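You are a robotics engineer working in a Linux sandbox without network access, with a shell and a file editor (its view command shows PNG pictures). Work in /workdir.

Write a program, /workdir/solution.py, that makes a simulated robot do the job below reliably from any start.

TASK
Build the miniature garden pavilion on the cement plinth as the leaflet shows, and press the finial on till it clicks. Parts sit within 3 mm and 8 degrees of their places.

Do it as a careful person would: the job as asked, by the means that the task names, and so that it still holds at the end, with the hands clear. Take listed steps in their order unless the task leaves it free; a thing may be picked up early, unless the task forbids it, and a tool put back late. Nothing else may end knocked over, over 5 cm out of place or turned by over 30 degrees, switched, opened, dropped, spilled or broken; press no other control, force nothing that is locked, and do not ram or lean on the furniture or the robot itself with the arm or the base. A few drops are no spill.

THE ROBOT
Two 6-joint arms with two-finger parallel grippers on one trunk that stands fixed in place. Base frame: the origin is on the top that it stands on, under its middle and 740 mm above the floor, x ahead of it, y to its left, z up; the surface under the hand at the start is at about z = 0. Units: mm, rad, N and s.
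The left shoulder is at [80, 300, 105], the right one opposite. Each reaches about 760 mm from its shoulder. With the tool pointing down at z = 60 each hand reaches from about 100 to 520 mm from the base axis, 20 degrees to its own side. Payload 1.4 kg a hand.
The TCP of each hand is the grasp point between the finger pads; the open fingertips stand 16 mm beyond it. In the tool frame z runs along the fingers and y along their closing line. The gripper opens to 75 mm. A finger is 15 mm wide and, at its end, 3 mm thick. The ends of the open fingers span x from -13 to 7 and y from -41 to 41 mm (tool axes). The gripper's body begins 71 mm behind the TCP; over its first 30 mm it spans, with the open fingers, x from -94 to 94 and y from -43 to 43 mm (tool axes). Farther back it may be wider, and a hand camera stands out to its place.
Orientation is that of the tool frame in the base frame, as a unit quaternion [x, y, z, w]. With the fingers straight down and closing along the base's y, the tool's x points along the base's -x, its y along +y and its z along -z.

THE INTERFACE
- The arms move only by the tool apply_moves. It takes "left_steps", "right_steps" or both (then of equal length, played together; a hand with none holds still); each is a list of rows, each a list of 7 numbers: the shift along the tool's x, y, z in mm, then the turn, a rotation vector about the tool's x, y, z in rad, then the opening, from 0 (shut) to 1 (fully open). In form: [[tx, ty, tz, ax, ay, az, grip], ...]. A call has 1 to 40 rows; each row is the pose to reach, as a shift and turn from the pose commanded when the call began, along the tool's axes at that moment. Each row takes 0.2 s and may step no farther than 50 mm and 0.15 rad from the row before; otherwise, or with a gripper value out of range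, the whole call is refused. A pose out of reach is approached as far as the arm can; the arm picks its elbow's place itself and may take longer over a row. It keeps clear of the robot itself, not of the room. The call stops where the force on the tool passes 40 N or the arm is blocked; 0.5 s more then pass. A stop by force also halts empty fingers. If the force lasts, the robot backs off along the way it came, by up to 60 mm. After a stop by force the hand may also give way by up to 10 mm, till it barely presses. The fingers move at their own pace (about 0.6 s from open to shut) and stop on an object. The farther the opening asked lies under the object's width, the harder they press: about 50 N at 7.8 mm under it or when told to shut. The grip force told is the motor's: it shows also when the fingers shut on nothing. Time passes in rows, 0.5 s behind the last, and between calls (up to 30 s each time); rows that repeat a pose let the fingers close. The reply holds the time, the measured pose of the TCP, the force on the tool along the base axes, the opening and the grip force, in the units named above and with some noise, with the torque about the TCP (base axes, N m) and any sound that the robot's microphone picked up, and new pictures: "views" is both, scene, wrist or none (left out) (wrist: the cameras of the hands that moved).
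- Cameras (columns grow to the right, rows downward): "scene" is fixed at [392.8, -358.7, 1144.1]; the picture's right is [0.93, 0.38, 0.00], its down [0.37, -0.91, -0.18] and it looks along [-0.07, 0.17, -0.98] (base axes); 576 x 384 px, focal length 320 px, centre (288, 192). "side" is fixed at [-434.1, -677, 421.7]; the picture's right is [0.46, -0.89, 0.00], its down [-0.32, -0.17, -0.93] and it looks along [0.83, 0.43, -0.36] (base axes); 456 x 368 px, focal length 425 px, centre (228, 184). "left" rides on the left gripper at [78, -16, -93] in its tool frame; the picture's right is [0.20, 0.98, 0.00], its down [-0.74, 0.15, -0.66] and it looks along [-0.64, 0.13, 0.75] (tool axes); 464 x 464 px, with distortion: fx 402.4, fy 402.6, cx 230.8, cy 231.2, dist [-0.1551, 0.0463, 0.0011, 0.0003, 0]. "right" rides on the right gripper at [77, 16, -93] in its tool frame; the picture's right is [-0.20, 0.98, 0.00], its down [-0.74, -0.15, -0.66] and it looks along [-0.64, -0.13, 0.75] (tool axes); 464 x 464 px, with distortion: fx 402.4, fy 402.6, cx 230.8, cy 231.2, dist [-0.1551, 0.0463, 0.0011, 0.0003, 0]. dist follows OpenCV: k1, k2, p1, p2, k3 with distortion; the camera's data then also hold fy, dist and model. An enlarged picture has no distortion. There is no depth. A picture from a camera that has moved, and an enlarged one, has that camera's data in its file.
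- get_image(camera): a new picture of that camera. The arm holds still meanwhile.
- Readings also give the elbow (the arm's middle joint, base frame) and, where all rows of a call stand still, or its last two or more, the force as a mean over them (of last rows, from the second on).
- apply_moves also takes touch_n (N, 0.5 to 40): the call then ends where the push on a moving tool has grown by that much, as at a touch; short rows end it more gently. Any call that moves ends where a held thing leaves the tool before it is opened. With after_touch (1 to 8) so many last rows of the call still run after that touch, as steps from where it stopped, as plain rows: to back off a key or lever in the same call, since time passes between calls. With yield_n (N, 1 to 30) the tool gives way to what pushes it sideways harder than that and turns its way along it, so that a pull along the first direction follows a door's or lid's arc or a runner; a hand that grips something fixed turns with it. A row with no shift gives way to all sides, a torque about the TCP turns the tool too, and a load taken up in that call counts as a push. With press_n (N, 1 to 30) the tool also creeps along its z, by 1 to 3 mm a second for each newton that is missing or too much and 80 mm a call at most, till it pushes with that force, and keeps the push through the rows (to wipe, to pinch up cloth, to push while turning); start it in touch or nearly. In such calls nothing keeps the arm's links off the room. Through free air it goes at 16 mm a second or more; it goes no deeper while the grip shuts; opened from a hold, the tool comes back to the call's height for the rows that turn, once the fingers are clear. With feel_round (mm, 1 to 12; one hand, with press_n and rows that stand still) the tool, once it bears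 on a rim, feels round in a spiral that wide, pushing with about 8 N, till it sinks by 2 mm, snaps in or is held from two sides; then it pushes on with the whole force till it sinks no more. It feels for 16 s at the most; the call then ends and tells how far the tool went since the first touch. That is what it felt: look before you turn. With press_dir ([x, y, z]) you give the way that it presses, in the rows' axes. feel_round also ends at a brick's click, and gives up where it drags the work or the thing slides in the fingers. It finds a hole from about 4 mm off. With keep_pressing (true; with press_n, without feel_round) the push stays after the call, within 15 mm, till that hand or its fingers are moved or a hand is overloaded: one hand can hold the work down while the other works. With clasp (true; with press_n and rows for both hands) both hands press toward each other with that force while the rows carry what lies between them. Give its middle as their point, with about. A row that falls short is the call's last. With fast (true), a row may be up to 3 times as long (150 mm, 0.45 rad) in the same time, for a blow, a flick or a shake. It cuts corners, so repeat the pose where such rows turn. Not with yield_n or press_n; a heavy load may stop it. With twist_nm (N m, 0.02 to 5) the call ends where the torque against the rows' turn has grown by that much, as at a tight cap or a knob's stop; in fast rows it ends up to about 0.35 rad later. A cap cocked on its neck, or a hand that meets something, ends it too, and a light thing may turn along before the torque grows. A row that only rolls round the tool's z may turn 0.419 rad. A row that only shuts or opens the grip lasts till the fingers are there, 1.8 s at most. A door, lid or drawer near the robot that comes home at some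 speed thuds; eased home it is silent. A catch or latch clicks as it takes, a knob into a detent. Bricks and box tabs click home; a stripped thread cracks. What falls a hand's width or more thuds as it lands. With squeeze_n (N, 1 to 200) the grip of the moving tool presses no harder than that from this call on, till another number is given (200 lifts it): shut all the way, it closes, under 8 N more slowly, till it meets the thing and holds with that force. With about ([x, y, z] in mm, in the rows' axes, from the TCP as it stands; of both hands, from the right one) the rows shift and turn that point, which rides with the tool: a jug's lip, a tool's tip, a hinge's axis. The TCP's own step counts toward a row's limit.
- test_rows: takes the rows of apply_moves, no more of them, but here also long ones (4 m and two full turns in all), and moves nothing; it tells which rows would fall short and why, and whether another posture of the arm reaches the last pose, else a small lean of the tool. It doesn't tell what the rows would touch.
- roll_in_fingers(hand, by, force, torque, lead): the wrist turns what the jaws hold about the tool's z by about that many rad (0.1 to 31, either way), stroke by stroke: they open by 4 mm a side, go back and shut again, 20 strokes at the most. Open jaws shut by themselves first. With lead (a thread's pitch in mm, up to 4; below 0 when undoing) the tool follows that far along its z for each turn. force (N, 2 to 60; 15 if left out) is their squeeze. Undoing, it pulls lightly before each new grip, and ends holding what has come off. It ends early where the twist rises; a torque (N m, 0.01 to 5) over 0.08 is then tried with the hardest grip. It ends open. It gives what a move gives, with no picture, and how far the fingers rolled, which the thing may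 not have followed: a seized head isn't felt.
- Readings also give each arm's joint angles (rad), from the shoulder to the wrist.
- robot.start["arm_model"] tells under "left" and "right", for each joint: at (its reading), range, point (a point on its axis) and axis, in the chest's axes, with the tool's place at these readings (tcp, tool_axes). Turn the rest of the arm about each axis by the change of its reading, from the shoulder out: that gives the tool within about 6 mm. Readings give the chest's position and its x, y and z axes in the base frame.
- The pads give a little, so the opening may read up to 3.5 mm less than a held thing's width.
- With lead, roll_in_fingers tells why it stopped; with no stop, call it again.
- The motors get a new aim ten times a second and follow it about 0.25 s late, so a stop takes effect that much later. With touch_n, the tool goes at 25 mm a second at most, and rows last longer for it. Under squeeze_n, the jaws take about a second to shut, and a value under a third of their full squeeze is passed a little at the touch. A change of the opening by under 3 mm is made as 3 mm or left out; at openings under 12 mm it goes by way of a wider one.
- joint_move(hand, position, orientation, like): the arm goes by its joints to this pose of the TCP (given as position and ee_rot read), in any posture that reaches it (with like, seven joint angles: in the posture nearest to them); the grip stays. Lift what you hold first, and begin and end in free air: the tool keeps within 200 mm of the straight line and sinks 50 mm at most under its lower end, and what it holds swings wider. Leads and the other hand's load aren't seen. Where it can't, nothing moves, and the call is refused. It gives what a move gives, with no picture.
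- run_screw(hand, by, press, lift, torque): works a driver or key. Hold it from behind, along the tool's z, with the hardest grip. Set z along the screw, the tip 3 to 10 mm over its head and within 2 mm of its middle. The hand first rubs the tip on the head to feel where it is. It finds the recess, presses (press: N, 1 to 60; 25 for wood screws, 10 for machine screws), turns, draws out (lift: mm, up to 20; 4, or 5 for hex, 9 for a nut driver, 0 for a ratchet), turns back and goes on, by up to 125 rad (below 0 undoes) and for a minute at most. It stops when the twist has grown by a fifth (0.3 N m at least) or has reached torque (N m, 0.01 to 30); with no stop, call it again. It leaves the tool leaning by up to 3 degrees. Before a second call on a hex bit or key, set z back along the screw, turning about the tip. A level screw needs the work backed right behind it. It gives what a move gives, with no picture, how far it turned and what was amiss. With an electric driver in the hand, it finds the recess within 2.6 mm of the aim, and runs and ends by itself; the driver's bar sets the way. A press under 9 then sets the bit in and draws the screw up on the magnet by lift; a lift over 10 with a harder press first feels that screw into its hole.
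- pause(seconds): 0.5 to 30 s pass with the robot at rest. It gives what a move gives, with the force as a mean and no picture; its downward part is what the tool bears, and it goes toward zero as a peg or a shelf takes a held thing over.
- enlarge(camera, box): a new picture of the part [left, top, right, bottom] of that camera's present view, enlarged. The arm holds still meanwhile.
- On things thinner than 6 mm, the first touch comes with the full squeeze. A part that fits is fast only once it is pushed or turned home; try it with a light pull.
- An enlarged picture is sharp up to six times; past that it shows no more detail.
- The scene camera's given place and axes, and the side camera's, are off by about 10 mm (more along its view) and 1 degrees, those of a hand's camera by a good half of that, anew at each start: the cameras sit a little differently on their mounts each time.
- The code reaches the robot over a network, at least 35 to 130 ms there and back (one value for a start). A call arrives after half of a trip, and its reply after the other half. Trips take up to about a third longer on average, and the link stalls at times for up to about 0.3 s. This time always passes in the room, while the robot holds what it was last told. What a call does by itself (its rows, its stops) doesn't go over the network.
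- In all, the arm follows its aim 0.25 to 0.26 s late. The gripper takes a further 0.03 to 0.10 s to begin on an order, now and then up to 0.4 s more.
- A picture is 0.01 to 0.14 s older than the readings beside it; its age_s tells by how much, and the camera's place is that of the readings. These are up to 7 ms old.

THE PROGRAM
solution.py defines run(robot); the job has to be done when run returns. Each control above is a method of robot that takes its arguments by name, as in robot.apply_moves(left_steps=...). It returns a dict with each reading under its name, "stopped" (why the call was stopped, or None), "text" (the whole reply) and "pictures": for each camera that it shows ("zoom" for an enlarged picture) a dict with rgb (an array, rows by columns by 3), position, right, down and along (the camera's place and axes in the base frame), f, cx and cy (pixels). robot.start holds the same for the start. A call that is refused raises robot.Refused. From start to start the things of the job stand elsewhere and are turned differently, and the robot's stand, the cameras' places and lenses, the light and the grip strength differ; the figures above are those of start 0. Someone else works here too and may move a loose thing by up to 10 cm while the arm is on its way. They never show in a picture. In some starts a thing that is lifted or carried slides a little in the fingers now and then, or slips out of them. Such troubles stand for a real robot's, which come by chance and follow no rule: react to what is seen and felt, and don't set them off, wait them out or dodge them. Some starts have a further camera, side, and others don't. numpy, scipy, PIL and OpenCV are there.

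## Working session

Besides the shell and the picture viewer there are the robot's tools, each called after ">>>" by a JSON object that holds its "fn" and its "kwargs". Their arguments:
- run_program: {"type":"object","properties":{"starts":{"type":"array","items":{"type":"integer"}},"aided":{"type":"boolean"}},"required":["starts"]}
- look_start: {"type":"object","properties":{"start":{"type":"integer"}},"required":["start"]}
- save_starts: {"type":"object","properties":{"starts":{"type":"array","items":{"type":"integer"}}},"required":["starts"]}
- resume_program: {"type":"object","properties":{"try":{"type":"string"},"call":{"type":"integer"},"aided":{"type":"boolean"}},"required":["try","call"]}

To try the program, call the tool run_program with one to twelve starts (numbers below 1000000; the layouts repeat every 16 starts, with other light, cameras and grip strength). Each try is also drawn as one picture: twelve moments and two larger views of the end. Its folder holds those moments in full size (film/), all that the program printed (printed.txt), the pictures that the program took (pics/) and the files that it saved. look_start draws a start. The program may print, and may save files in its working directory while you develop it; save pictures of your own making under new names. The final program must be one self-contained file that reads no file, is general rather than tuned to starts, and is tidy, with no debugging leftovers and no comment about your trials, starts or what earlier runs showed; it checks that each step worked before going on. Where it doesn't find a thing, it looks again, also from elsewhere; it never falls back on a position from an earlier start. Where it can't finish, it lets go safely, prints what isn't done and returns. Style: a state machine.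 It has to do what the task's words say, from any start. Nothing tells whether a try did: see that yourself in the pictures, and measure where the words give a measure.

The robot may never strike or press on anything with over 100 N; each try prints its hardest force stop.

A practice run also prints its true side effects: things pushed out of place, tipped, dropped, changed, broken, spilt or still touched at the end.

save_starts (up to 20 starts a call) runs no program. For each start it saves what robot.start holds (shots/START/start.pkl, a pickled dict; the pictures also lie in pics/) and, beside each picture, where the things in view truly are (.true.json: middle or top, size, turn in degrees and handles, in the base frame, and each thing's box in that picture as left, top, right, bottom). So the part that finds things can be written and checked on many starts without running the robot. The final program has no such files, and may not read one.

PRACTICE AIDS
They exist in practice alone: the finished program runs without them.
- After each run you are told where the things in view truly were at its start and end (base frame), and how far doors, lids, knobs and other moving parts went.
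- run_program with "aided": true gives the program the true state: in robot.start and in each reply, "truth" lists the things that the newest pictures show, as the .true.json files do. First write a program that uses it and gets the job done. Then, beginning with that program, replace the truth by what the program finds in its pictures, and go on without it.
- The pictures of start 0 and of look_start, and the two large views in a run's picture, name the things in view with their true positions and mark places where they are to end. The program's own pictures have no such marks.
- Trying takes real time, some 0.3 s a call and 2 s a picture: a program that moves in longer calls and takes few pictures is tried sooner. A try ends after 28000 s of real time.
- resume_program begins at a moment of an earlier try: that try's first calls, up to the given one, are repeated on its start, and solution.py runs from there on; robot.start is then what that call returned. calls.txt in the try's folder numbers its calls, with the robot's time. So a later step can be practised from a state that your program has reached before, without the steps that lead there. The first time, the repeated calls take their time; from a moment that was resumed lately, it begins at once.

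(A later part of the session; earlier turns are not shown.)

```bash
cd /workdir; cat src/40*.py src/45*.py src/50*.py
```

```text
# ----------------------------------------------------------------------------
# The arm's build: its joints, and the room that it and its gripper take up.
# ----------------------------------------------------------------------------

JOINTS = [0, 1, 3, 4, 5, 6]
SHOULDER, ELBOW = 1, 2
FULL_GAP = 75.0
PAD = np.array([0.0, 0.0, 12.0])


def tool_axes(heading, tilt):
    """Fingers down with the camera behind, then tilted forward, then turned to this heading."""
    return spin(Z, heading) @ spin(-Y, tilt) @ np.diag([-1.0, 1.0, -1.0])


class Chain:
    """One upright joint, three that swing in one plane and a wrist whose two axes meet."""

    def __init__(self, start, side):
        model = start["arm_model"][side]
        self.limits = np.array(model["range"])[JOINTS]
        self.points = np.array(model["point"])[JOINTS] + start["chest position"]
        self.axes = np.array([unit(a) for a in np.array(model["axis"])[JOINTS]])
        zero = self.links(-np.array(model["at"])[JOINTS])
        tool = zero[5] @ pose(np.array(model["tool_axes"]).T, np.array(model["tcp"]) + start["chest position"])
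        self.axes = np.array([T[:3, :3] @ a for T, a in zip(zero, self.axes)]).round()
        self.points = np.array([carry(T, p) for T, p in zip(zero, self.points)])
        self.points[:, 1] = self.points[0, 1]
        self.points[3:, 0], self.points[4:, 2] = self.points[3:6:2, 0].mean(), self.points[4:, 2].mean()
        self.tool = pose(tool[:3, :3].round(), tool[:3, 3])
        self.base, self.wrist = self.points[0], carry(inverse(self.tool), self.points[5])
        forearm = self.points[3] - self.points[2]
        self.crook = np.arctan2(forearm[0], forearm[2])

    def links(self, q):
        """How each link has moved from where it is with all joints at zero."""
        moved = [np.eye(4)]
        for k, (axis, point) in enumerate(zip(self.axes, self.points)):
            R = spin(axis, q[..., k])
            moved.append(moved[-1] @ pose(R, point - R @ point))
        return np.stack(moved[1:], -3)

    def forward(self, q):
        return self.links(q)[..., 5, :, :] @ self.tool

    def jacobian(self, q):
        """The TCP's shift and turn for each joint, along the base's axes."""
        links = self.links(q)
        axes = np.einsum("kij,kj->ki", links[:, :3, :3], self.axes)
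        points = np.einsum("kij,kj->ki", links[:, :3, :3], self.points) + links[:, :3, 3]
        return np.vstack([np.cross(axes, (links[5] @ self.tool)[:3, 3] - points).T, axes.T])

    def solve(self, T):
        """The joint angles for each pose, limits aside; NaN where it is too far."""
        wrist = T[..., :3, :3] @ self.wrist + T[..., :3, 3] - self.base
        bearing, side = np.arctan2(wrist[..., 1], wrist[..., 0]), self.axes[4, 0]
        M = spin(Z, -bearing) @ T[..., :3, :3] @ self.tool[:3, :3].T
        pitch = np.arctan2(side * M[..., 0, 1], side * M[..., 2, 1])
        upper, fore, last = np.linalg.norm(np.diff(self.points[1:5], axis=0), axis=1)
        shoulder = self.points[1] - self.base
        out = np.hypot(wrist[..., 0], wrist[..., 1]) - shoulder[0] - last * np.sin(pitch)
        up = wrist[..., 2] - shoulder[2] - last * np.cos(pitch)
        cosine = (out ** 2 + up ** 2 - upper ** 2 - fore ** 2) / (2 * upper * fore)
        bend = np.arccos(np.where(np.abs(cosine) < 1, cosine, np.nan))
        lean = np.arctan2(out, up) - np.arctan2(fore * np.sin(bend), upper + fore * np.cos(bend))
        return np.stack([bearing * self.axes[0, 2], lean, bend - self.crook, wrapped(pitch - lean - bend + self.crook),
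                         np.arccos(np.clip(M[..., 1, 1], -1, 1)),
                         np.arctan2(side * M[..., 1, 0], -side * M[..., 1, 2])], -1)

    def outreach(self, q):
        """How far the wrist stands out from the upright joint's axis; near that axis the arm would swing wildly."""
        lengths = np.linalg.norm(np.diff(self.points[1:5], axis=0), axis=1)
        leans = np.cumsum(q[..., 1:4], -1) + [0, self.crook, 0]
        return self.points[1, 0] - self.base[0] + np.sin(leans) @ lengths

    def strain(self, q):
        """What a posture costs: little in the middle of the joints' ranges, infinity at their ends."""
        room = np.minimum(q - self.limits[:, 0], self.limits[:, 1] - q) / DEG
        room[..., ELBOW] = np.minimum(room[..., ELBOW], (q[..., ELBOW] + self.crook) / DEG / 2 - 4)
        room[..., 4] = room[..., 4] / 3 - 2
        room = np.nan_to_num(room, nan=-1)
        return np.where(room.min(-1) > 3, (12 / np.maximum(room, 3) ** 1.3).sum(-1), np.inf)

    def bones(self, q):
        """Points along the links, from the shoulder to the gripper's motor; the links are 45 mm thick around them."""
        links, P = self.links(q), self.points
        motor = carry(self.tool, self.wrist + Z * 50)
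        spans = [(1, P[1], P[2], 7), (2, P[2] - 50 * X, P[3], 8), (3, P[3], P[4] - 30 * X, 3), (5, P[5], motor, 2)]
        return np.concatenate([carry(links[..., k, :, :], np.linspace(a, b, n)) for k, a, b, n in spans], -2)


FINGER_FRONT = np.array([(6.3, 0.0, 16), (6.5, 0.8, -11), (6.4, 2.9, -46), (6.4, 3.6, -58)])
FINGER_OUTSIDE = np.array([(6.3, 2.9, 16), (6.5, 7.5, -11), (6.4, 21.9, -46), (6.4, 27, -58)])
FINGER_BACK = np.array([(-4.2, 0, 16), (-17.2, 0.1, 2.5), (-52.6, 2.5, -36), (-94, 3.6, -52)])


@lru_cache(maxsize=None)
def gripper_shape(opening):
    """The fingers, with the edges that the hand's own camera sees, and the body behind them."""
    shape = Shape().filler(rectangle(106, max(90, opening + 56), -41, 0), -101, -56)
    for side in -1, 1:
        front, outside, back = [(line + Y * opening / 2) * [1, side, 1] for line in (FINGER_FRONT, FINGER_OUTSIDE, FINGER_BACK)]
        shape.stroke(np.vstack([outside[2::-1], front[:3]])).stroke(np.vstack([front[:1], back[:3]]))
        for k in range(3):
            shape.solid(front[k:k + 2], outside[k:k + 2], back[k:k + 2], back[k:k + 2] + 3 * side * Y)
    return shape


@lru_cache(maxsize=None)
def gripper_cloud(opening, camera_side):
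    """Points on the gripper and its camera, and for each the least of Room.MARGINS that it has to keep."""
    def along(line, step):
        return np.vstack([np.linspace(a, b, int(length(b - a) / step) + 2) for a, b in zip(line, line[1:])])

    def box(low, high, counts):
        grid = np.stack(np.meshgrid(*map(np.linspace, low, high, counts)), -1).reshape(-1, 3)
        return grid[((grid == low) | (grid == high)).any(1)]

    thick = FINGER_BACK + [[0, 3, 0], [0, 5, 0], [0, 14, 0], [0, 22, 0]]
    lines = [FINGER_FRONT, FINGER_OUTSIDE, FINGER_BACK, thick, (FINGER_FRONT + FINGER_BACK) / 2, (FINGER_OUTSIDE + thick) / 2]
    finger = np.vstack([along(line, 7) for line in lines]) + Y * opening / 2
    body = box((-94, -45, -101), (12, 45, -62), (6, 5, 2))
    camera = np.vstack([carry(pose(spin(Y, -41 * DEG), (88, 0, -106)), box((-17, -17, -17), (17, 17, 17), (3, 3, 3))),
                        along(np.array([(0, 0, -115), (70, 0, -115)]), 18)])
    points = np.vstack([finger, finger * [1, -1, 1], body, camera + Y * 16 * camera_side])
    return points, (np.arange(len(points)) >= 2 * len(finger)).astype(int)


# ----------------------------------------------------------------------------
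# Driving an arm whose joints are soft, stick, and stand off their readings.
# ----------------------------------------------------------------------------

class Trouble(Exception):
    """A step did not go as it should."""


class Joints(Frame):
    """The tool's pose as the joints give it; what is learnt is how far each joint stands from its reading."""

    def __init__(self, belief, chain):
        super().__init__(belief, None, np.eye(4), np.diag((np.array([1, 1.5, 1.5, 2, 2, 2]) * DEG) ** 2))
        self.chain, self.q, self.offsets = chain, np.zeros(6), np.zeros(6)

    def change(self, by):
        self.offsets = self.offsets + by
        self.local = self.chain.forward(self.q + self.offsets)

    def own_rates(self):
        return adjoint(pose(self.local[:3, :3].T)) @ self.chain.jacobian(self.q + self.offsets)


class Arm:
    HOME = np.array([0, -56, 140, -52, 90, 0]) * DEG
    FRICTION = np.array([0.35, 0.85, 1.2, 0.8, 0.7, 0.5]) * DEG
    STIFFNESS = np.array([100, 85, 85, 15, 15, 15]) * 1000.0
    SLACK = spread(0.9, 0.2)

    def __init__(self, robot, belief, side):
        self.robot, self.side, self.camera_side = robot, side, 1 if side == "right" else -1
        self.chain = Chain(robot.start, side)
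        self.joints = Joints(belief, self.chain)
        self.tool = Frame(belief, self.joints, np.eye(4), self.SLACK)
        self.note(robot.start)
        self.aim, self.opening, self.held = self.q, FULL_GAP, None
        self.lag = {1: self.FRICTION.copy(), -1: -self.FRICTION}
        self.told_mount = inverse(self.chain.forward(self.q)) @ told_pose(robot.start["pictures"][side])
        self.camera = Frame(belief, self.tool, self.told_mount, spread((2.5, 3.5, 7), 0.3))

    @property
    def q(self):
        return self.joints.q

    def read(self, T):
        """Takes a new reading of the tool's pose; what was known of its slack fades as the joints move."""
        q = self.chain.solve(T)
        moved = np.abs(q - self.q).max() / DEG
        self.tool.fade(np.exp(-moved / 50 - 0.15 * min(moved, 1)), self.SLACK)
        self.joints.q = q
        self.joints.change(0)

    def note(self, reply):
        self.reply, self.gap = reply, reply[self.side + "_finger_gap"]
        by_joints = self.chain.forward(np.array(reply[self.side + "_joint angles"])[JOINTS])[:3, :3]
        told = Rotation.from_quat(reply[self.side + "_ee_rot"]).as_matrix()
        self.read(pose(nearest_rotation(by_joints + told), reply[self.side + "_position"]))

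    def solve(self, T):
        """The joint readings at which the tool truly has the pose T."""
        return self.chain.solve(T @ inverse(self.tool.local)) - self.joints.offsets

    def tool_at(self, q):
        return self.chain.forward(q + self.joints.offsets) @ self.tool.local

    def balls(self, q):
        """Points that fill the arm and its hand, to within 50 mm."""
        hand = np.array([(x, y, z) for x, z in ((0, -10), (-60, -65), (0, -75)) for y in (-40, 40)] + [(75, 0, -100)])
        return np.concatenate([self.chain.bones(q + self.joints.offsets), carry(self.tool_at(q), hand)], -2)

    def picture(self):
        """A view from the hand's camera; enlarging all of it takes the distortion out."""
        height, width = self.robot.start["pictures"][self.side]["rgb"].shape[:2]
        picture = self.robot.enlarge(camera=self.side, box=[0, 0, width, height])["pictures"]["zoom"]
        self.read(told_pose(picture) @ inverse(self.told_mount))
        return View(picture, self.camera)

    def play(self, aims, **options):
        """Sends joint aims, one a row; returns why the robot stopped, or None."""
        aims = np.vstack([self.aim, aims])
        tools, rows = self.chain.forward(aims), []
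        for k in range(1, len(aims)):
            step = gap(tools[k - 1], tools[k])
            rows += list(np.linspace(aims[k - 1], aims[k], int(max(length(step[:3]) / 45, length(step[3:]) / 0.135)) + 2)[1:])
        for first in range(0, len(rows), 40):
            batch, origin = np.array(rows[first:first + 40]), self.chain.forward(self.aim)
            steps = [[*gap(origin, T).tolist(), self.opening / FULL_GAP] for T in self.chain.forward(batch)]
            self.note(self.robot.apply_moves(**{self.side + "_steps": steps}, **options))
            self.aim = self.q if self.reply["stopped"] else batch[-1]
            if self.reply["stopped"]:
                return self.reply["stopped"]

    def follow(self, path, pace=40.0, rest=2, **options):
        """Follows a joint path at pace mm a row, aiming ahead of each joint by as much as it is known to lag."""
        path = np.vstack([self.q, path])
        steps = np.maximum(np.linalg.norm(np.diff(self.chain.forward(path)[:, :3, 3], axis=0), axis=1),
                           np.abs(np.diff(path, axis=0)).max(1) * 400)
        marks = np.r_[0, np.cumsum(steps + 1e-6)]
        at = np.linspace(0, marks[-1], int(marks[-1] / pace) + 2)
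        path = np.stack([np.interp(at, marks, joint) for joint in path.T], 1)
        aims, ways, run = [], np.zeros(6), np.zeros(6)
        for before, q in zip(path, path[1:]):
            now = np.where(np.abs(q - before) > 0.04 * DEG, np.sign(q - before), ways)
            ways, run = now, np.where(now == ways, run, 0) + np.abs(q - before)
            aims.append(q + (self.lag[1] * (1 + ways) + self.lag[-1] * (1 - ways)) / 2)
        stopped = self.play(aims + aims[-1:] * rest, **options)
        if not stopped and rest:
            for way, lag in self.lag.items():
                moved = (ways == way) & (run > 0.6 * DEG)
                lag += 0.4 * moved * np.clip(self.aim - self.q - lag, -0.8 * DEG, 0.8 * DEG)
        return stopped

    def move(self, path, pace=40.0, rest=2):
        """Follows a path that should be free."""
        stopped = self.follow(path, pace, rest)
        if stopped:
            raise Trouble(f"the {self.side} arm was stopped: {stopped}")

    def run_up(self, goal):
        """Comes to a posture with all joints from the same side each time, so that their lag repeats."""
        J = self.chain.jacobian(goal)[:3]
        backs = np.array([(a, -1.3, b, c, d, 1) for a in (-0.7, 0.7) for b in (-1, 1) for c in (-1, 1) for d in (-1, 1)]) * DEG
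        shifts = backs @ J.T
        back = backs[(np.linalg.norm(shifts[:, :2], axis=1) + 3 * np.maximum(7 - shifts[:, 2], 0)).argmin()]
        self.move([goal + back], 6, 0)
        self.move([goal], 3, 4)

    def jump(self, q):
        """Goes to a posture by the robot's own means, which also sets its aim for certain."""
        T = self.chain.forward(q)
        self.note(self.robot.joint_move(hand=self.side, position=T[:3, 3].tolist(), like=np.insert(q, 2, 0).tolist(),
                                        orientation=Rotation.from_matrix(T[:3, :3]).as_quat().tolist()))
        self.aim = q

    def push_down(self, force, **options):
        """Lets the robot press the tool straight down with this force."""
        rows = [[0, 0, 0, 0, 0, 0, self.opening / FULL_GAP]] * 5
        self.note(self.robot.apply_moves(**{self.side + "_steps": rows}, press_n=force, press_dir=(-self.tool.T[2, :3]).tolist(), **options))
        self.aim = self.q

    def relax(self):
        """Aims at where the arm is, so that it neither pushes nor moves when the fingers open."""
        self.play([self.q + (self.lag[1] + self.lag[-1]) / 2] * 2)

    def grip(self, opening):
        self.opening = opening
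        self.play([self.aim] * 3)


# ----------------------------------------------------------------------------
# Planning: a height map of what stands on the table, and ways that keep clear of it.
# ----------------------------------------------------------------------------

class Room:
    """bodies: (shape, pose) pairs; bounds: the part of the room that the arms keep to; spheres: the other arm."""
    CELL, ORIGIN, SIZE = 2.0, np.array([-400.0, -1000.0]), (660, 1000)
    MARGINS = np.array([2, 6, 12, 20, 32, 46, 52, 60, 70])
    LINK = 5
    COSTS = np.array([np.inf, 3.0, 1.0, 0.25, 0.0])

    def __init__(self, bodies, bounds, spheres):
        self.spheres = spheres
        self.top = np.full(self.SIZE, 900.0, np.float32)
        low, high = self.cells(np.array(bounds))
        self.top[low[0]:high[0], low[1]:high[1]] = 0
        for shape, T in bodies:
            for corners, faces in zip(shape.solids, shape.faces):
                self.paint(carry(T, corners), faces @ inverse(T))
        maps, grown, steps = [], self.top, 0
        for margin in self.MARGINS:
            while steps * self.CELL < margin:
                grown = cv2.dilate(grown, cv2.getStructuringElement((cv2.MORPH_RECT, cv2.MORPH_CROSS, cv2.MORPH_CROSS)[steps % 3], (3, 3)))
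                steps += 1
            maps.append(grown + (0.75 * margin - 0.5))
        self.maps = np.array(maps, np.float32)

    def cells(self, points):
        return np.clip(((points[..., :2] - self.ORIGIN) / self.CELL + 0.5).astype(int), 0, np.array(self.SIZE) - 1)

    def paint(self, corners, faces):
        low, high = self.cells(corners.min(0)), self.cells(corners.max(0)) + 1
        grid = np.stack(np.mgrid[low[0]:high[0], low[1]:high[1]], -1) * self.CELL + self.ORIGIN
        slope = np.where(np.abs(faces[:, 2]) < 1e-3, 1e-3, faces[:, 2])
        z = -(grid @ faces[:, :2].T + faces[:, 3] - 0.05) / slope
        top, bottom = z[..., slope > 0].min(-1), z[..., slope < 0].max(-1)
        patch = self.top[low[0]:high[0], low[1]:high[1]]
        np.maximum(patch, np.where(top >= bottom, top, 0), out=patch)

    def freedom(self, points, grades):
        """For each set of points: 0 if one is closer than its margin, up to 4 if all keep three margins more."""
        cells = self.cells(points)
        cells = cells[..., 0] * self.SIZE[1] + cells[..., 1] + grades * self.top.size
        return sum((points[..., 2] > self.maps.take(cells + k * self.top.size)).all(-1).astype(int) for k in range(4))

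    def cost(self, arm, q, opening, load=None):
        """What each posture costs for coming near things, the other arm or the arm itself."""
        q = q + arm.joints.offsets
        points, grades = gripper_cloud(round(opening), arm.camera_side)
        if load is not None:
            points, grades = np.vstack([points, load]), np.r_[grades, np.zeros(len(load), int)]
        points, bones = carry(arm.chain.forward(q), points), arm.chain.bones(q)
        freedom = np.minimum(self.freedom(points, grades), self.freedom(bones[..., 3:, :], self.LINK))
        coarse = np.concatenate([points[..., 5::12, :], points[..., grades > 0, :][..., -32::3, :]], -2)
        own = np.linalg.norm(coarse[..., None, :] - bones[..., None, :9, :], axis=-1).min((-1, -2)) - 50
        other = np.linalg.norm(np.concatenate([coarse, bones], -2)[..., None, :] - self.spheres, axis=-1).min((-1, -2)) - 105
        clearance = np.min([own, other, arm.chain.outreach(q) - 40], 0)
        return self.COSTS[np.minimum(freedom, np.clip(clearance // 8 + 1, 0, 4).astype(int))]


def rising(arm, tools, straight):
    """Joint paths away from tool poses: straight up, then by the shoulder alone, which is always in reach."""
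    column = arm.solve(shifted(tools[..., None, :, :], Z * np.linspace(0, straight, int(straight / 14) + 2)[:, None]))
    lever = np.linalg.norm(tools[..., :2, 3] - arm.chain.base[:2], axis=-1)
    swing = np.array([10, 22, 36, 52]) / np.maximum(lever[..., None], 250)
    return np.concatenate([column, column[..., -1:, :] - swing[..., None] * np.eye(6)[SHOULDER]], -2)


def approach_costs(arm, room, tools, straight, opening):
    """What it costs to bring the tool down to each of these poses, and away again."""
    paths = rising(arm, tools, straight)
    costs = arm.chain.strain(paths).max(-1)
    for pick in slice(0, 1), slice(1, None):
        open_ = np.isfinite(costs)
        if open_.any():
            costs[open_] += room.cost(arm, paths[open_][:, pick], opening).mean(-1)
    return costs


def route(arm, room, goal, load=None):
    """A joint path through free air from where the arm is to goal, or None."""
    def through(*stops):
        stops = [arm.q, *stops, goal]
        legs = [np.linspace(a, b, int(np.abs(b - a).max() / (1.6 * DEG)) + 2)[1:] for a, b in zip(stops, stops[1:])]
        path = np.vstack(legs)
        costs = room.cost(arm, path, arm.opening, load)
        leaving = np.logical_and.accumulate(~np.isfinite(costs)) & (np.arange(len(path)) < 4)
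        return np.where(leaving, 10, costs).sum() + 0.03 * len(path), path

    def raised(q, degrees):
        return np.clip(q - np.eye(6)[SHOULDER] * degrees * DEG, *(arm.chain.limits + [0.08, -0.08]).T)

    tries = [through()]
    for first, last in (5, 5), (12, 12), (22, 22), (35, 35), (10, 35), (35, 10), (55, 55):
        if min(cost for cost, _ in tries) > 0.03 * len(tries[0][1]) + 1.2:
            tries.append(through(raised(arm.q, first), raised(goal, last)))
    random = np.random.default_rng(0)
    for _ in range(40):
        if not np.isfinite(min(cost for cost, _ in tries)):
            middle = raised((arm.q + goal + arm.HOME) / 3 + random.normal(size=6) * 0.4, 0)
            tries.append(through(raised(arm.q, random.uniform(0, 30)), middle, raised(goal, random.uniform(0, 30))))
    cost, path = min(tries, key=lambda each: each[0])
    return path if np.isfinite(cost) else None


def viewpoints(arm, room, point, nearest, farthest, count):
    """Postures, as unlike each other as may be, in which the hand's camera looks at a point from well clear of things."""
    random, mount = np.random.default_rng(int(arm.reply["t"])), arm.camera.local
    bearing = np.arctan2(*(point - arm.chain.base)[1::-1])
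    R = tool_axes(bearing + random.uniform(-60, 60, 150) * DEG, random.uniform(-25, 50, 150) * DEG)
    tools = pose(R, point - R @ mount[:3, 3] - R @ mount[:3, 2] * random.uniform(nearest, farthest, (150, 1)))
    costs = approach_costs(arm, room, shifted(tools, -Z * 40), 0, FULL_GAP) + arm.chain.strain(arm.solve(tools))
    postures = arm.solve(tools[np.argsort(costs)[:min(np.isfinite(costs).sum(), 8 * count)]])
    chosen = list(postures[:1])
    while 0 < len(chosen) < count:
        chosen.append(postures[np.linalg.norm(postures[:, None] - chosen, axis=2).min(1).argmax()])
    return chosen


class Grasp:
    """A pinch at (x, y, z) across a width, with the hand's heading and tilt in degrees, on a part that
    stands upright or lies in one of its other ways. T: the tool's pose in the part's frame."""

    def __init__(self, kind, tilt, x, y, z, heading, width, cost, lying=0):
        R = tool_axes(heading * DEG, tilt * DEG)
        self.T = (inverse(kind.rests[lying]) if lying else np.eye(4)) @ pose(R, np.array([x, y, z]) - R @ PAD)
        self.tilt, self.width, self.cost = tilt, width, cost + (min(abs(tilt - 12), 60) / 40) ** 2 + 3 * (tilt < -40)


@lru_cache(maxsize=None)
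def grasps_of(kind):
    return np.array([Grasp(kind, tilt, *hold) for hold in kind.holds for tilt in range(-120, 121, 10)])


def grasp_costs(arm, room, kind, T, grasps, straight, play):
    """For each of these grasps on a part at T: the cost of its best way in, and the tool's pose for that."""
    tools = kind.equals(T) @ np.array([grasp.T for grasp in grasps]).reshape(-1, 1, 4, 4)
    widths, costs = np.array([grasp.width for grasp in grasps]), np.full(tools.shape[:2], np.inf)
    for width in set(widths):
        some = (widths == width)[:, None] & (tools[..., 2, 2] < 0.3) & (np.abs(tools[..., 2, 1]) < 0.2)
        costs[some] = approach_costs(arm, room, tools[some], straight, min(width + play, FULL_GAP))
    return costs.min(1), tools[np.arange(len(tools)), costs.argmin(1)]
```

```bash
cd /workdir; cat src/60*.py src/70*.py
```

```text
# ----------------------------------------------------------------------------
# The things on the table: keeping track of them, and finding them anew.
# ----------------------------------------------------------------------------

def level_grid(low, high, cell, z):
    return np.stack(np.meshgrid(np.arange(low[0], high[0], cell), np.arange(low[1], high[1], cell), z, indexing="ij"), -1)[:, :, 0]


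def on_top(T, shift, degrees, play=0.1):
    """The covariance of a pose T that is unsure along the top, and by play against it."""
    return in_axes(T[:3, :3], spread((shift, shift, play), (play, play, degrees)))


def about_pads(T, covariance):
    """A covariance given at the finger pads along the tool's axes, for a thing with the pose T in the tool."""
    A = adjoint(inverse(T) @ pose(p=PAD))
    return A @ covariance @ A.T


class World:
    REACH = np.array([(-100.0, -900.0), (900.0, 900.0)])
    MAST = Shape().block(circle(40, n=12), 0, 900).block(circle(62, n=12), 0, 45)
    ARM_BASE = Shape().block(square(90, -20), 0, 110).block(rectangle(80, 210, -35), 0, 12)

    def __init__(self, robot):
        self.robot, self.belief = robot, Belief()
        self.arms = [Arm(robot, self.belief, side) for side in ("left", "right")]
        self.scene = Frame(self.belief, None, told_pose(robot.start["pictures"]["scene"]), spread((7, 7, 13), 0.8))
        self.leaflet, self.plinth, self.rack = [Thing(self.belief, kind) for kind in (LEAFLET, PLINTH, RACK)]
        self.parts = [Thing(self.belief, place.kind) for step in LEAFLET_STEPS for place in step]
        self.things = [self.leaflet, self.plinth, self.rack] + sorted(self.parts, key=lambda part: -part.shape.radius)
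        self.fixtures = [(self.MAST, np.eye(4))] + [(self.ARM_BASE, flat_pose(*arm.chain.base[:2])) for arm in self.arms]
        self.overview, self.loaded = None, False

    def held(self, thing):
        return any(arm.held is thing for arm in self.arms)

    def top(self):
        """The corners of the table top, as far as it shows or things stand on it."""
        if self.overview is None:
            return self.REACH
        grid = level_grid(*self.REACH, 10, 0)
        blue = cv2.morphologyEx(self.overview.at(self.overview.mask(TOP), grid), cv2.MORPH_OPEN, np.ones((7, 7))) > 0.5
        points = np.vstack([grid[blue], *(carry(thing.T, thing.shape.corners) for thing in self.things if thing.known)])
        return np.array([points.min(0)[:2], points.max(0)[:2]])

    def room(self, arm, without=(), extra=()):
        """What this arm has to keep clear of, with the other one at home."""
        bodies = [(thing.shape, thing.T) for thing in self.things if thing.known and not self.held(thing) and thing not in without]
        other = next(each for each in self.arms if each is not arm)
        (_, right), (far, left) = self.top()
        return Room(self.fixtures + bodies + list(extra), [(-380, right - 60), (far, left + 150)], other.balls(other.HOME))

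    def seat(self, place):
        """A place's pose in the room, going by where the parts that hold it there have come to stand."""
        holders = [part for part in self.parts if part.place and part.kind is place.on
                   and length((part.place.T - place.T)[:2, 3]) < 75]
        if not holders:
            return self.plinth.T @ place.T
        marks = [(0, 0, 90)] if place.on is POST else at_height(CORNERS, place.T[2, 3] - holders[0].place.T[2, 3])
        ideal = np.vstack([carry(part.place.T, marks) for part in holders])
        real = np.vstack([carry(part.local, marks) for part in holders])
        a, b = [(points - points.mean(0))[:, :2] @ [1, 1j] for points in (ideal, real)]
        fitted = flat_pose(*real.mean(0), np.angle(b @ a.conj())) @ flat_pose(*-ideal.mean(0))
        return self.plinth.T @ fitted @ place.T

    def sight(self, thing, view, covered=True):
        """The thing as it is expected in the view, with all that may hide it."""
        back, beside, before = inverse(view.camera.T), [], []
        for other in self.things * covered:
            in_line = Balls(other.middle[None], other.shape.radius).hides(thing.middle[None], view.camera.T[:3, 3], thing.shape.radius)
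            if other is thing or not other.known or not in_line[0]:
                continue
            if self.held(thing) or self.held(other):
                before.append((other.shape, back @ other.T, 0.5))
            else:
                beside.append((other.shape, inverse(thing.T) @ other.T, -0.12))
        for arm in self.arms:
            if view.camera is arm.camera:
                before.append((gripper_shape(round(arm.gap)), back @ arm.tool.T, 0.8))
            else:
                before.append((Balls(arm.balls(arm.q), 55), back, 0))
        return Sight(view, thing.shape, back @ thing.T, thing.covariance(view.camera), beside, before)

    def take_in(self, frame, sight):
        noise = 0.08 + 0.0006 * length(sight.T[:3, 3]) + 4 * (frame is self.leaflet)
        floor = spread(noise, max(noise / sight.shape.radius / DEG, 0.06))
        ray = 0.25 * (sight.shape.middle - inverse(sight.T)[:3, 3]) / sight.shape.radius
        floor[:3, :3] += np.outer(ray, ray)
        self.belief.learn(frame, sight.view.camera, sight.T, sight.information, sight.pull, floor)

    def play_of(self, thing):
        """How far a thing may have been disturbed since it was last seen."""
        if self.held(thing):
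            return about_pads(thing.local, spread((4, 0.4, 4), (1.5, 7, 1.5)))
        return on_top(thing.T, 8, 5) if thing.parent is None else spread((1, 1, 2.5), 2.5)

    def observe(self, thing, view):
        """Learns from the view. True: the thing is there; False: it is not; None: the view can't tell."""
        sight = self.sight(thing, view)
        if sight.sample() < 14:
            return None
        in_sight, play = sight.shares(thing.kind.colour)[0], self.play_of(thing)
        if sight.search().merit < 0.8:
            wide = Sight(view, thing.shape, sight.expected, sight.covariance + play, sight.beside, sight.before).search()
            if wide.merit > max(sight.merit + 0.12, 0.55) and wide.is_of(thing.kind.colour):
                thing.loosen(play)
                sight = wide
        if sight.is_of(thing.kind.colour):
            self.take_in(thing, sight)
            return True
        return False if in_sight > 0.25 else None

    def observe_fingers(self, arm, view):
        """Learns how the camera sits on the hand."""
        sight = Sight(view, gripper_shape(round(arm.gap, 1)), inverse(arm.camera.local), arm.tool.covariance(arm.camera))
        if sight.search().merit > 0.5:
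            self.take_in(arm.tool, sight)

    def spots(self, kind, view):
        """Where the view shows a patch of this kind's colour and size that nothing else accounts for."""
        mask, back = view.mask(kind.colour).copy(), inverse(view.camera.T)
        taken = [carry(thing.T, thing.shape.corners) for thing in self.things
                 if thing.known and (thing is self.leaflet or thing.kind.colour.is_like(kind.colour))]
        taken += [carry(T, solid) for shape, T in self.fixtures for solid in shape.solids]
        cube = np.vstack([at_height(square(76), z) for z in (-38, 38)])
        taken += [ball + cube for arm in self.arms if view.camera is not arm.camera for ball in arm.balls(arm.q)]
        for corners in taken:
            if (carry(back, corners)[:, 2] > 10).all():
                outline = cv2.convexHull(view.project(carry(back, corners)).astype(np.int32))
                cv2.polylines(cv2.fillConvexPoly(mask, outline, 0), [outline], True, 0, 4)
        cell = max(kind.shape.radius / 8, 2.5)
        grid = level_grid(*(self.top() + (0 if kind is LEAFLET else [[25], [-25]])), cell, min(kind.shape.middle[2], 15))
        level, size = view.at(mask, grid), kind.shape.radius / cell
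        score = np.subtract(*(cv2.GaussianBlur(level, (0, 0), size * k, borderType=cv2.BORDER_CONSTANT) for k in (0.65, 1.2)))
        peaks = (score == cv2.dilate(score, np.ones((int(size) + 2,) * 2))) & (score > max(0.015, 0.2 * score.max()))
        return grid[peaks][np.argsort(-score[peaks])[:6]]

    def close_up(self, view, point, radius):
        """A sharper view of something that shows too small in the scene camera's."""
        seen = carry(inverse(view.camera.T), point)
        if view.camera is not self.scene or radius * view.f / seen[2] > 40:
            return view
        whole = self.robot.start["pictures"]["scene"]
        size = np.array(whole["rgb"].shape[1::-1])
        corner = np.clip(seen[:2] / seen[2] * whole["f"] + [whole["cx"], whole["cy"]] - size / 16, 0, size * 7 / 8)
        box = np.r_[corner, corner + size / 8].astype(int).tolist()
        return View(self.robot.enlarge(camera="scene", box=box)["pictures"]["zoom"], self.scene)

    def find(self, thing, whole, rests):
        """Searches all of a view for a thing that lies in one of these ways."""
        kind, tried = thing.kind, []
        self.lose(thing)
        for spot in self.spots(kind, whole) if rests else ():
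            view, guesses = self.close_up(whole, spot, kind.shape.radius), []
            for rest in rests:
                for yaw in kind.yaws(rest):
                    T = flat_pose(*spot[:2], 0, yaw) @ rest
                    thing.reset(None, T, on_top(T, 2 + kind.shape.radius / 5, 6))
                    guesses += self.sight(thing, view, False).guesses(1)
            for _, T in sorted(guesses, key=lambda each: -each[0])[:5]:
                thing.reset(None, view.camera.T @ T, on_top(view.camera.T @ T, 2 + kind.shape.radius / 40, 5, 1))
                sight = self.sight(thing, view).search(1, 12)
                in_sight, coloured = sight.shares(kind.colour)
                tried.append((sight.merit * min(1, in_sight / 0.5, coloured / 0.4, sight.apartness(kind.colour) / 0.5), sight))
            if any(merit > 0.75 for merit, _ in tried):
                break
        merit, sight = max(tried, key=lambda each: each[0], default=(0, None))
        if merit > 0.5:
            self.lay(thing, whole.camera.T @ sight.T, 100, 30)
            self.take_in(thing, sight)
        return thing.known

    def lay(self, thing, T, shift, degrees):
        """Takes a thing to lie on the top, in the way that is nearest to T."""
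        T, rest = max(((equal, rest) for equal in thing.kind.equals(T) for rest in thing.kind.rests), key=lambda pair: pair[0][2, :3] @ pair[1][2, :3])
        T = flat_pose(*carry(T, thing.shape.middle)[:2], 0, yaw_of(T @ inverse(rest))) @ rest
        thing.reset(None, T, on_top(T, shift, degrees, 0.1 if lean_of(rest) < 0.1 else 0.7))
        thing.known, thing.sunk = True, 0

    def lose(self, thing):
        thing.known, thing.place = False, None

    def find_missing(self, view):
        """Searches a view for all that is missing; returns whether everything is known then."""
        for thing in self.things:
            if not thing.known and (self.loaded or thing.kind not in (POST, SCREEN, RAILING)):
                rests = thing.kind.rests[::-1] if thing.kind is FINIAL else thing.kind.rests
                if (self.find(thing, view, rests[:1]) or self.loaded and self.find(thing, view, rests[1:])) and thing is self.rack and not self.loaded:
                    self.load_rack(view)
        return all(thing.known for thing in self.things)

    def load_rack(self, view):
        """Takes the posts and panels to stand in the holder, which is turned the way that shows them."""
        def redness(T):
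            return sum(view.at(view.mask(RED), carry(T @ slot.T, POST.shape.skin)).mean() for slot in RACK_SLOTS if slot.kind is POST)

        T = max(RACK.equals(self.rack.T), key=redness)
        self.rack.reset(None, T, on_top(T, 20, 3))
        self.observe(self.rack, view)
        for slot in RACK_SLOTS:
            part = next(part for part in self.parts if part.kind is slot.kind and not part.known)
            part.reset(self.rack, slot.T, spread((0.6, 0.6, 0.3), (0.6, 0.6, 1.5)))
            part.known, part.sunk = True, slot.depth
        self.loaded = True

    def scene_view(self):
        """The scene camera's picture, enlarged piece by piece where it shows the table."""
        whole = self.robot.get_image(camera="scene")["pictures"]["scene"]
        view, tiles = View(whole, self.scene), []
        pixels = view.project(carry(inverse(self.scene.T), level_grid(*self.top(), 20, 30))).reshape(-1, 2)
        step = view.size // 3
        for corner in np.unique(pixels[view.contains(pixels)] // step, axis=0) * step:
            box = np.r_[np.maximum(corner - 3, 0), np.minimum(corner + step + 3, view.size)]
            tiles.append(self.robot.enlarge(camera="scene", box=box.astype(int).tolist())["pictures"]["zoom"])
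        return View(mosaic(whole, tiles, 3), self.scene)


# ----------------------------------------------------------------------------
# Choosing the hand and the grasp that take a part to its place.
# ----------------------------------------------------------------------------

PICK_PLAY, PUT_PLAY = 22, 11


class Errand:
    """One pick and one put. pick: the tool's pose in the part's frame; put: the part's pose at the end.
    place: None for a stop on the table top. drop: how far the part is left to slide down by itself."""

    def __init__(self, cost, arm, part, grasp, pick, put, place=None, drop=0.0):
        self.cost, self.arm, self.part, self.grasp, self.place, self.drop = cost, arm, part, grasp, place, drop
        self.pick, self.put, self.attempts = inverse(part.T) @ pick, put @ inverse(grasp.T), 0


def pick_costs(world, arm, part):
    grasps = grasps_of(part.kind)
    costs, tools = grasp_costs(arm, world.room(arm), part.kind, part.T, grasps, part.sunk + 4, PICK_PLAY)
    return costs + [grasp.cost for grasp in grasps], tools


def put_costs(world, arm, place, built=()):
    """For each grasp: what it costs to put a part in this place, the tool's pose there and the drop that is left."""
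    options = []
    for drop in (0, 15, 30, 45, 60) if place.depth > 50 else (0, 4) if place.depth > 10 else (0,):
        T = shifted(world.seat(place), Z * drop)
        room = world.room(arm, extra=[(place.kind.shape, T)] + [(other.kind.shape, world.seat(other)) for other in built])
        costs, tools = grasp_costs(arm, room, place.kind, T, grasps_of(place.kind), place.depth + 5 - drop, PUT_PLAY)
        options.append((costs + drop / 20 + 0.3 * (drop > 0), tools, np.full(len(costs), drop)))
    best = np.argmin([costs for costs, _, _ in options], 0)
    return [np.array(each)[best, np.arange(len(best))] for each in zip(*options)]


def hardest_first(world, places):
    """The place that would be hardest to reach once the others are filled."""
    def cost(place):
        others = [other for other in places if other is not place]
        return min(np.min(put_costs(world, arm, place, others)[0] + [grasp.cost for grasp in grasps_of(place.kind)]) for arm in world.arms)

    return max(places, key=cost) if len(places) > 1 else places[0]


def plan(world, place, parts, shunned):
    """The best errand that brings one of these parts to the place, or at least nearer to it; None if there is none."""
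    grasps = grasps_of(place.kind)
    puts = {arm: put_costs(world, arm, place) for arm in world.arms}
    picks = {(arm, part): pick_costs(world, arm, part) for arm in world.arms for part in parts}
    errands = []
    for (arm, part), (costs, tools) in picks.items():
        costs += [3 * shunned.count((arm, grasp)) for grasp in grasps]
        k = np.argmin(costs + puts[arm][0])
        errands.append(Errand(costs[k] + puts[arm][0][k], arm, part, grasps[k], tools[k], puts[arm][1][k], place, puts[arm][2][k]))
    best = min(errands, key=lambda errand: errand.cost)
    if best.cost > 13:
        part = min(parts, key=lambda part: min(picks[arm, part][0].min() for arm in world.arms))
        errands += stopovers(world, part, {arm: picks[arm, part] for arm in world.arms}, puts)
    return min((errand for errand in errands if np.isfinite(errand.cost)), key=lambda errand: errand.cost, default=None)


def stopovers(world, part, picks, puts):
    """Errands that set a part down on the top where it can be taken anew, by either hand, as its place needs it."""
    kind, grasps, random = part.kind, grasps_of(part.kind), np.random.default_rng(0)
    rooms = {arm: world.room(arm, without=[part]) for arm in world.arms}
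    ring = at_height(np.vstack([circle(kind.shape.radius * k + 15) for k in (0, 0.5, 1)]), 6)

    def best_grasp(T, costs, play):
        options = []
        for arm in world.arms:
            some = [k for k in np.argsort(costs[arm])[:12] if np.isfinite(costs[arm][k])]
            there, tools = grasp_costs(arm, rooms[arm], kind, T, grasps[some], 4, play)
            options += [(costs[arm][k] + cost, arm, k, tool) for k, cost, tool in zip(some, there, tools)]
        return min(options, key=lambda option: option[0], default=(np.inf,))

    errands, onward_costs = [], {arm: puts[arm][0] + [grasp.cost for grasp in grasps] for arm in world.arms}
    for spot in random.uniform(*(world.top() + [[130], [-130]]), (500, 2)):
        rest = kind.rests[random.integers(len(kind.rests)) * (lean_of(part.T) > 0.5)]
        T = flat_pose(*spot, 0, random.uniform(0, 2 * np.pi)) @ rest
        if len(errands) < 25 and rooms[world.arms[0]].freedom(ring + [*spot, 0], 0):
            onward = best_grasp(T, onward_costs, PICK_PLAY)[0]
            cost, *way = best_grasp(T, {arm: picks[arm][0] for arm in world.arms}, PUT_PLAY) if np.isfinite(onward) else (np.inf,)
            if np.isfinite(cost):
                arm, k, tool = way
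                errands.append(Errand(cost + onward + 2, arm, part, grasps[k], picks[arm][1][k], tool))
    return errands
```

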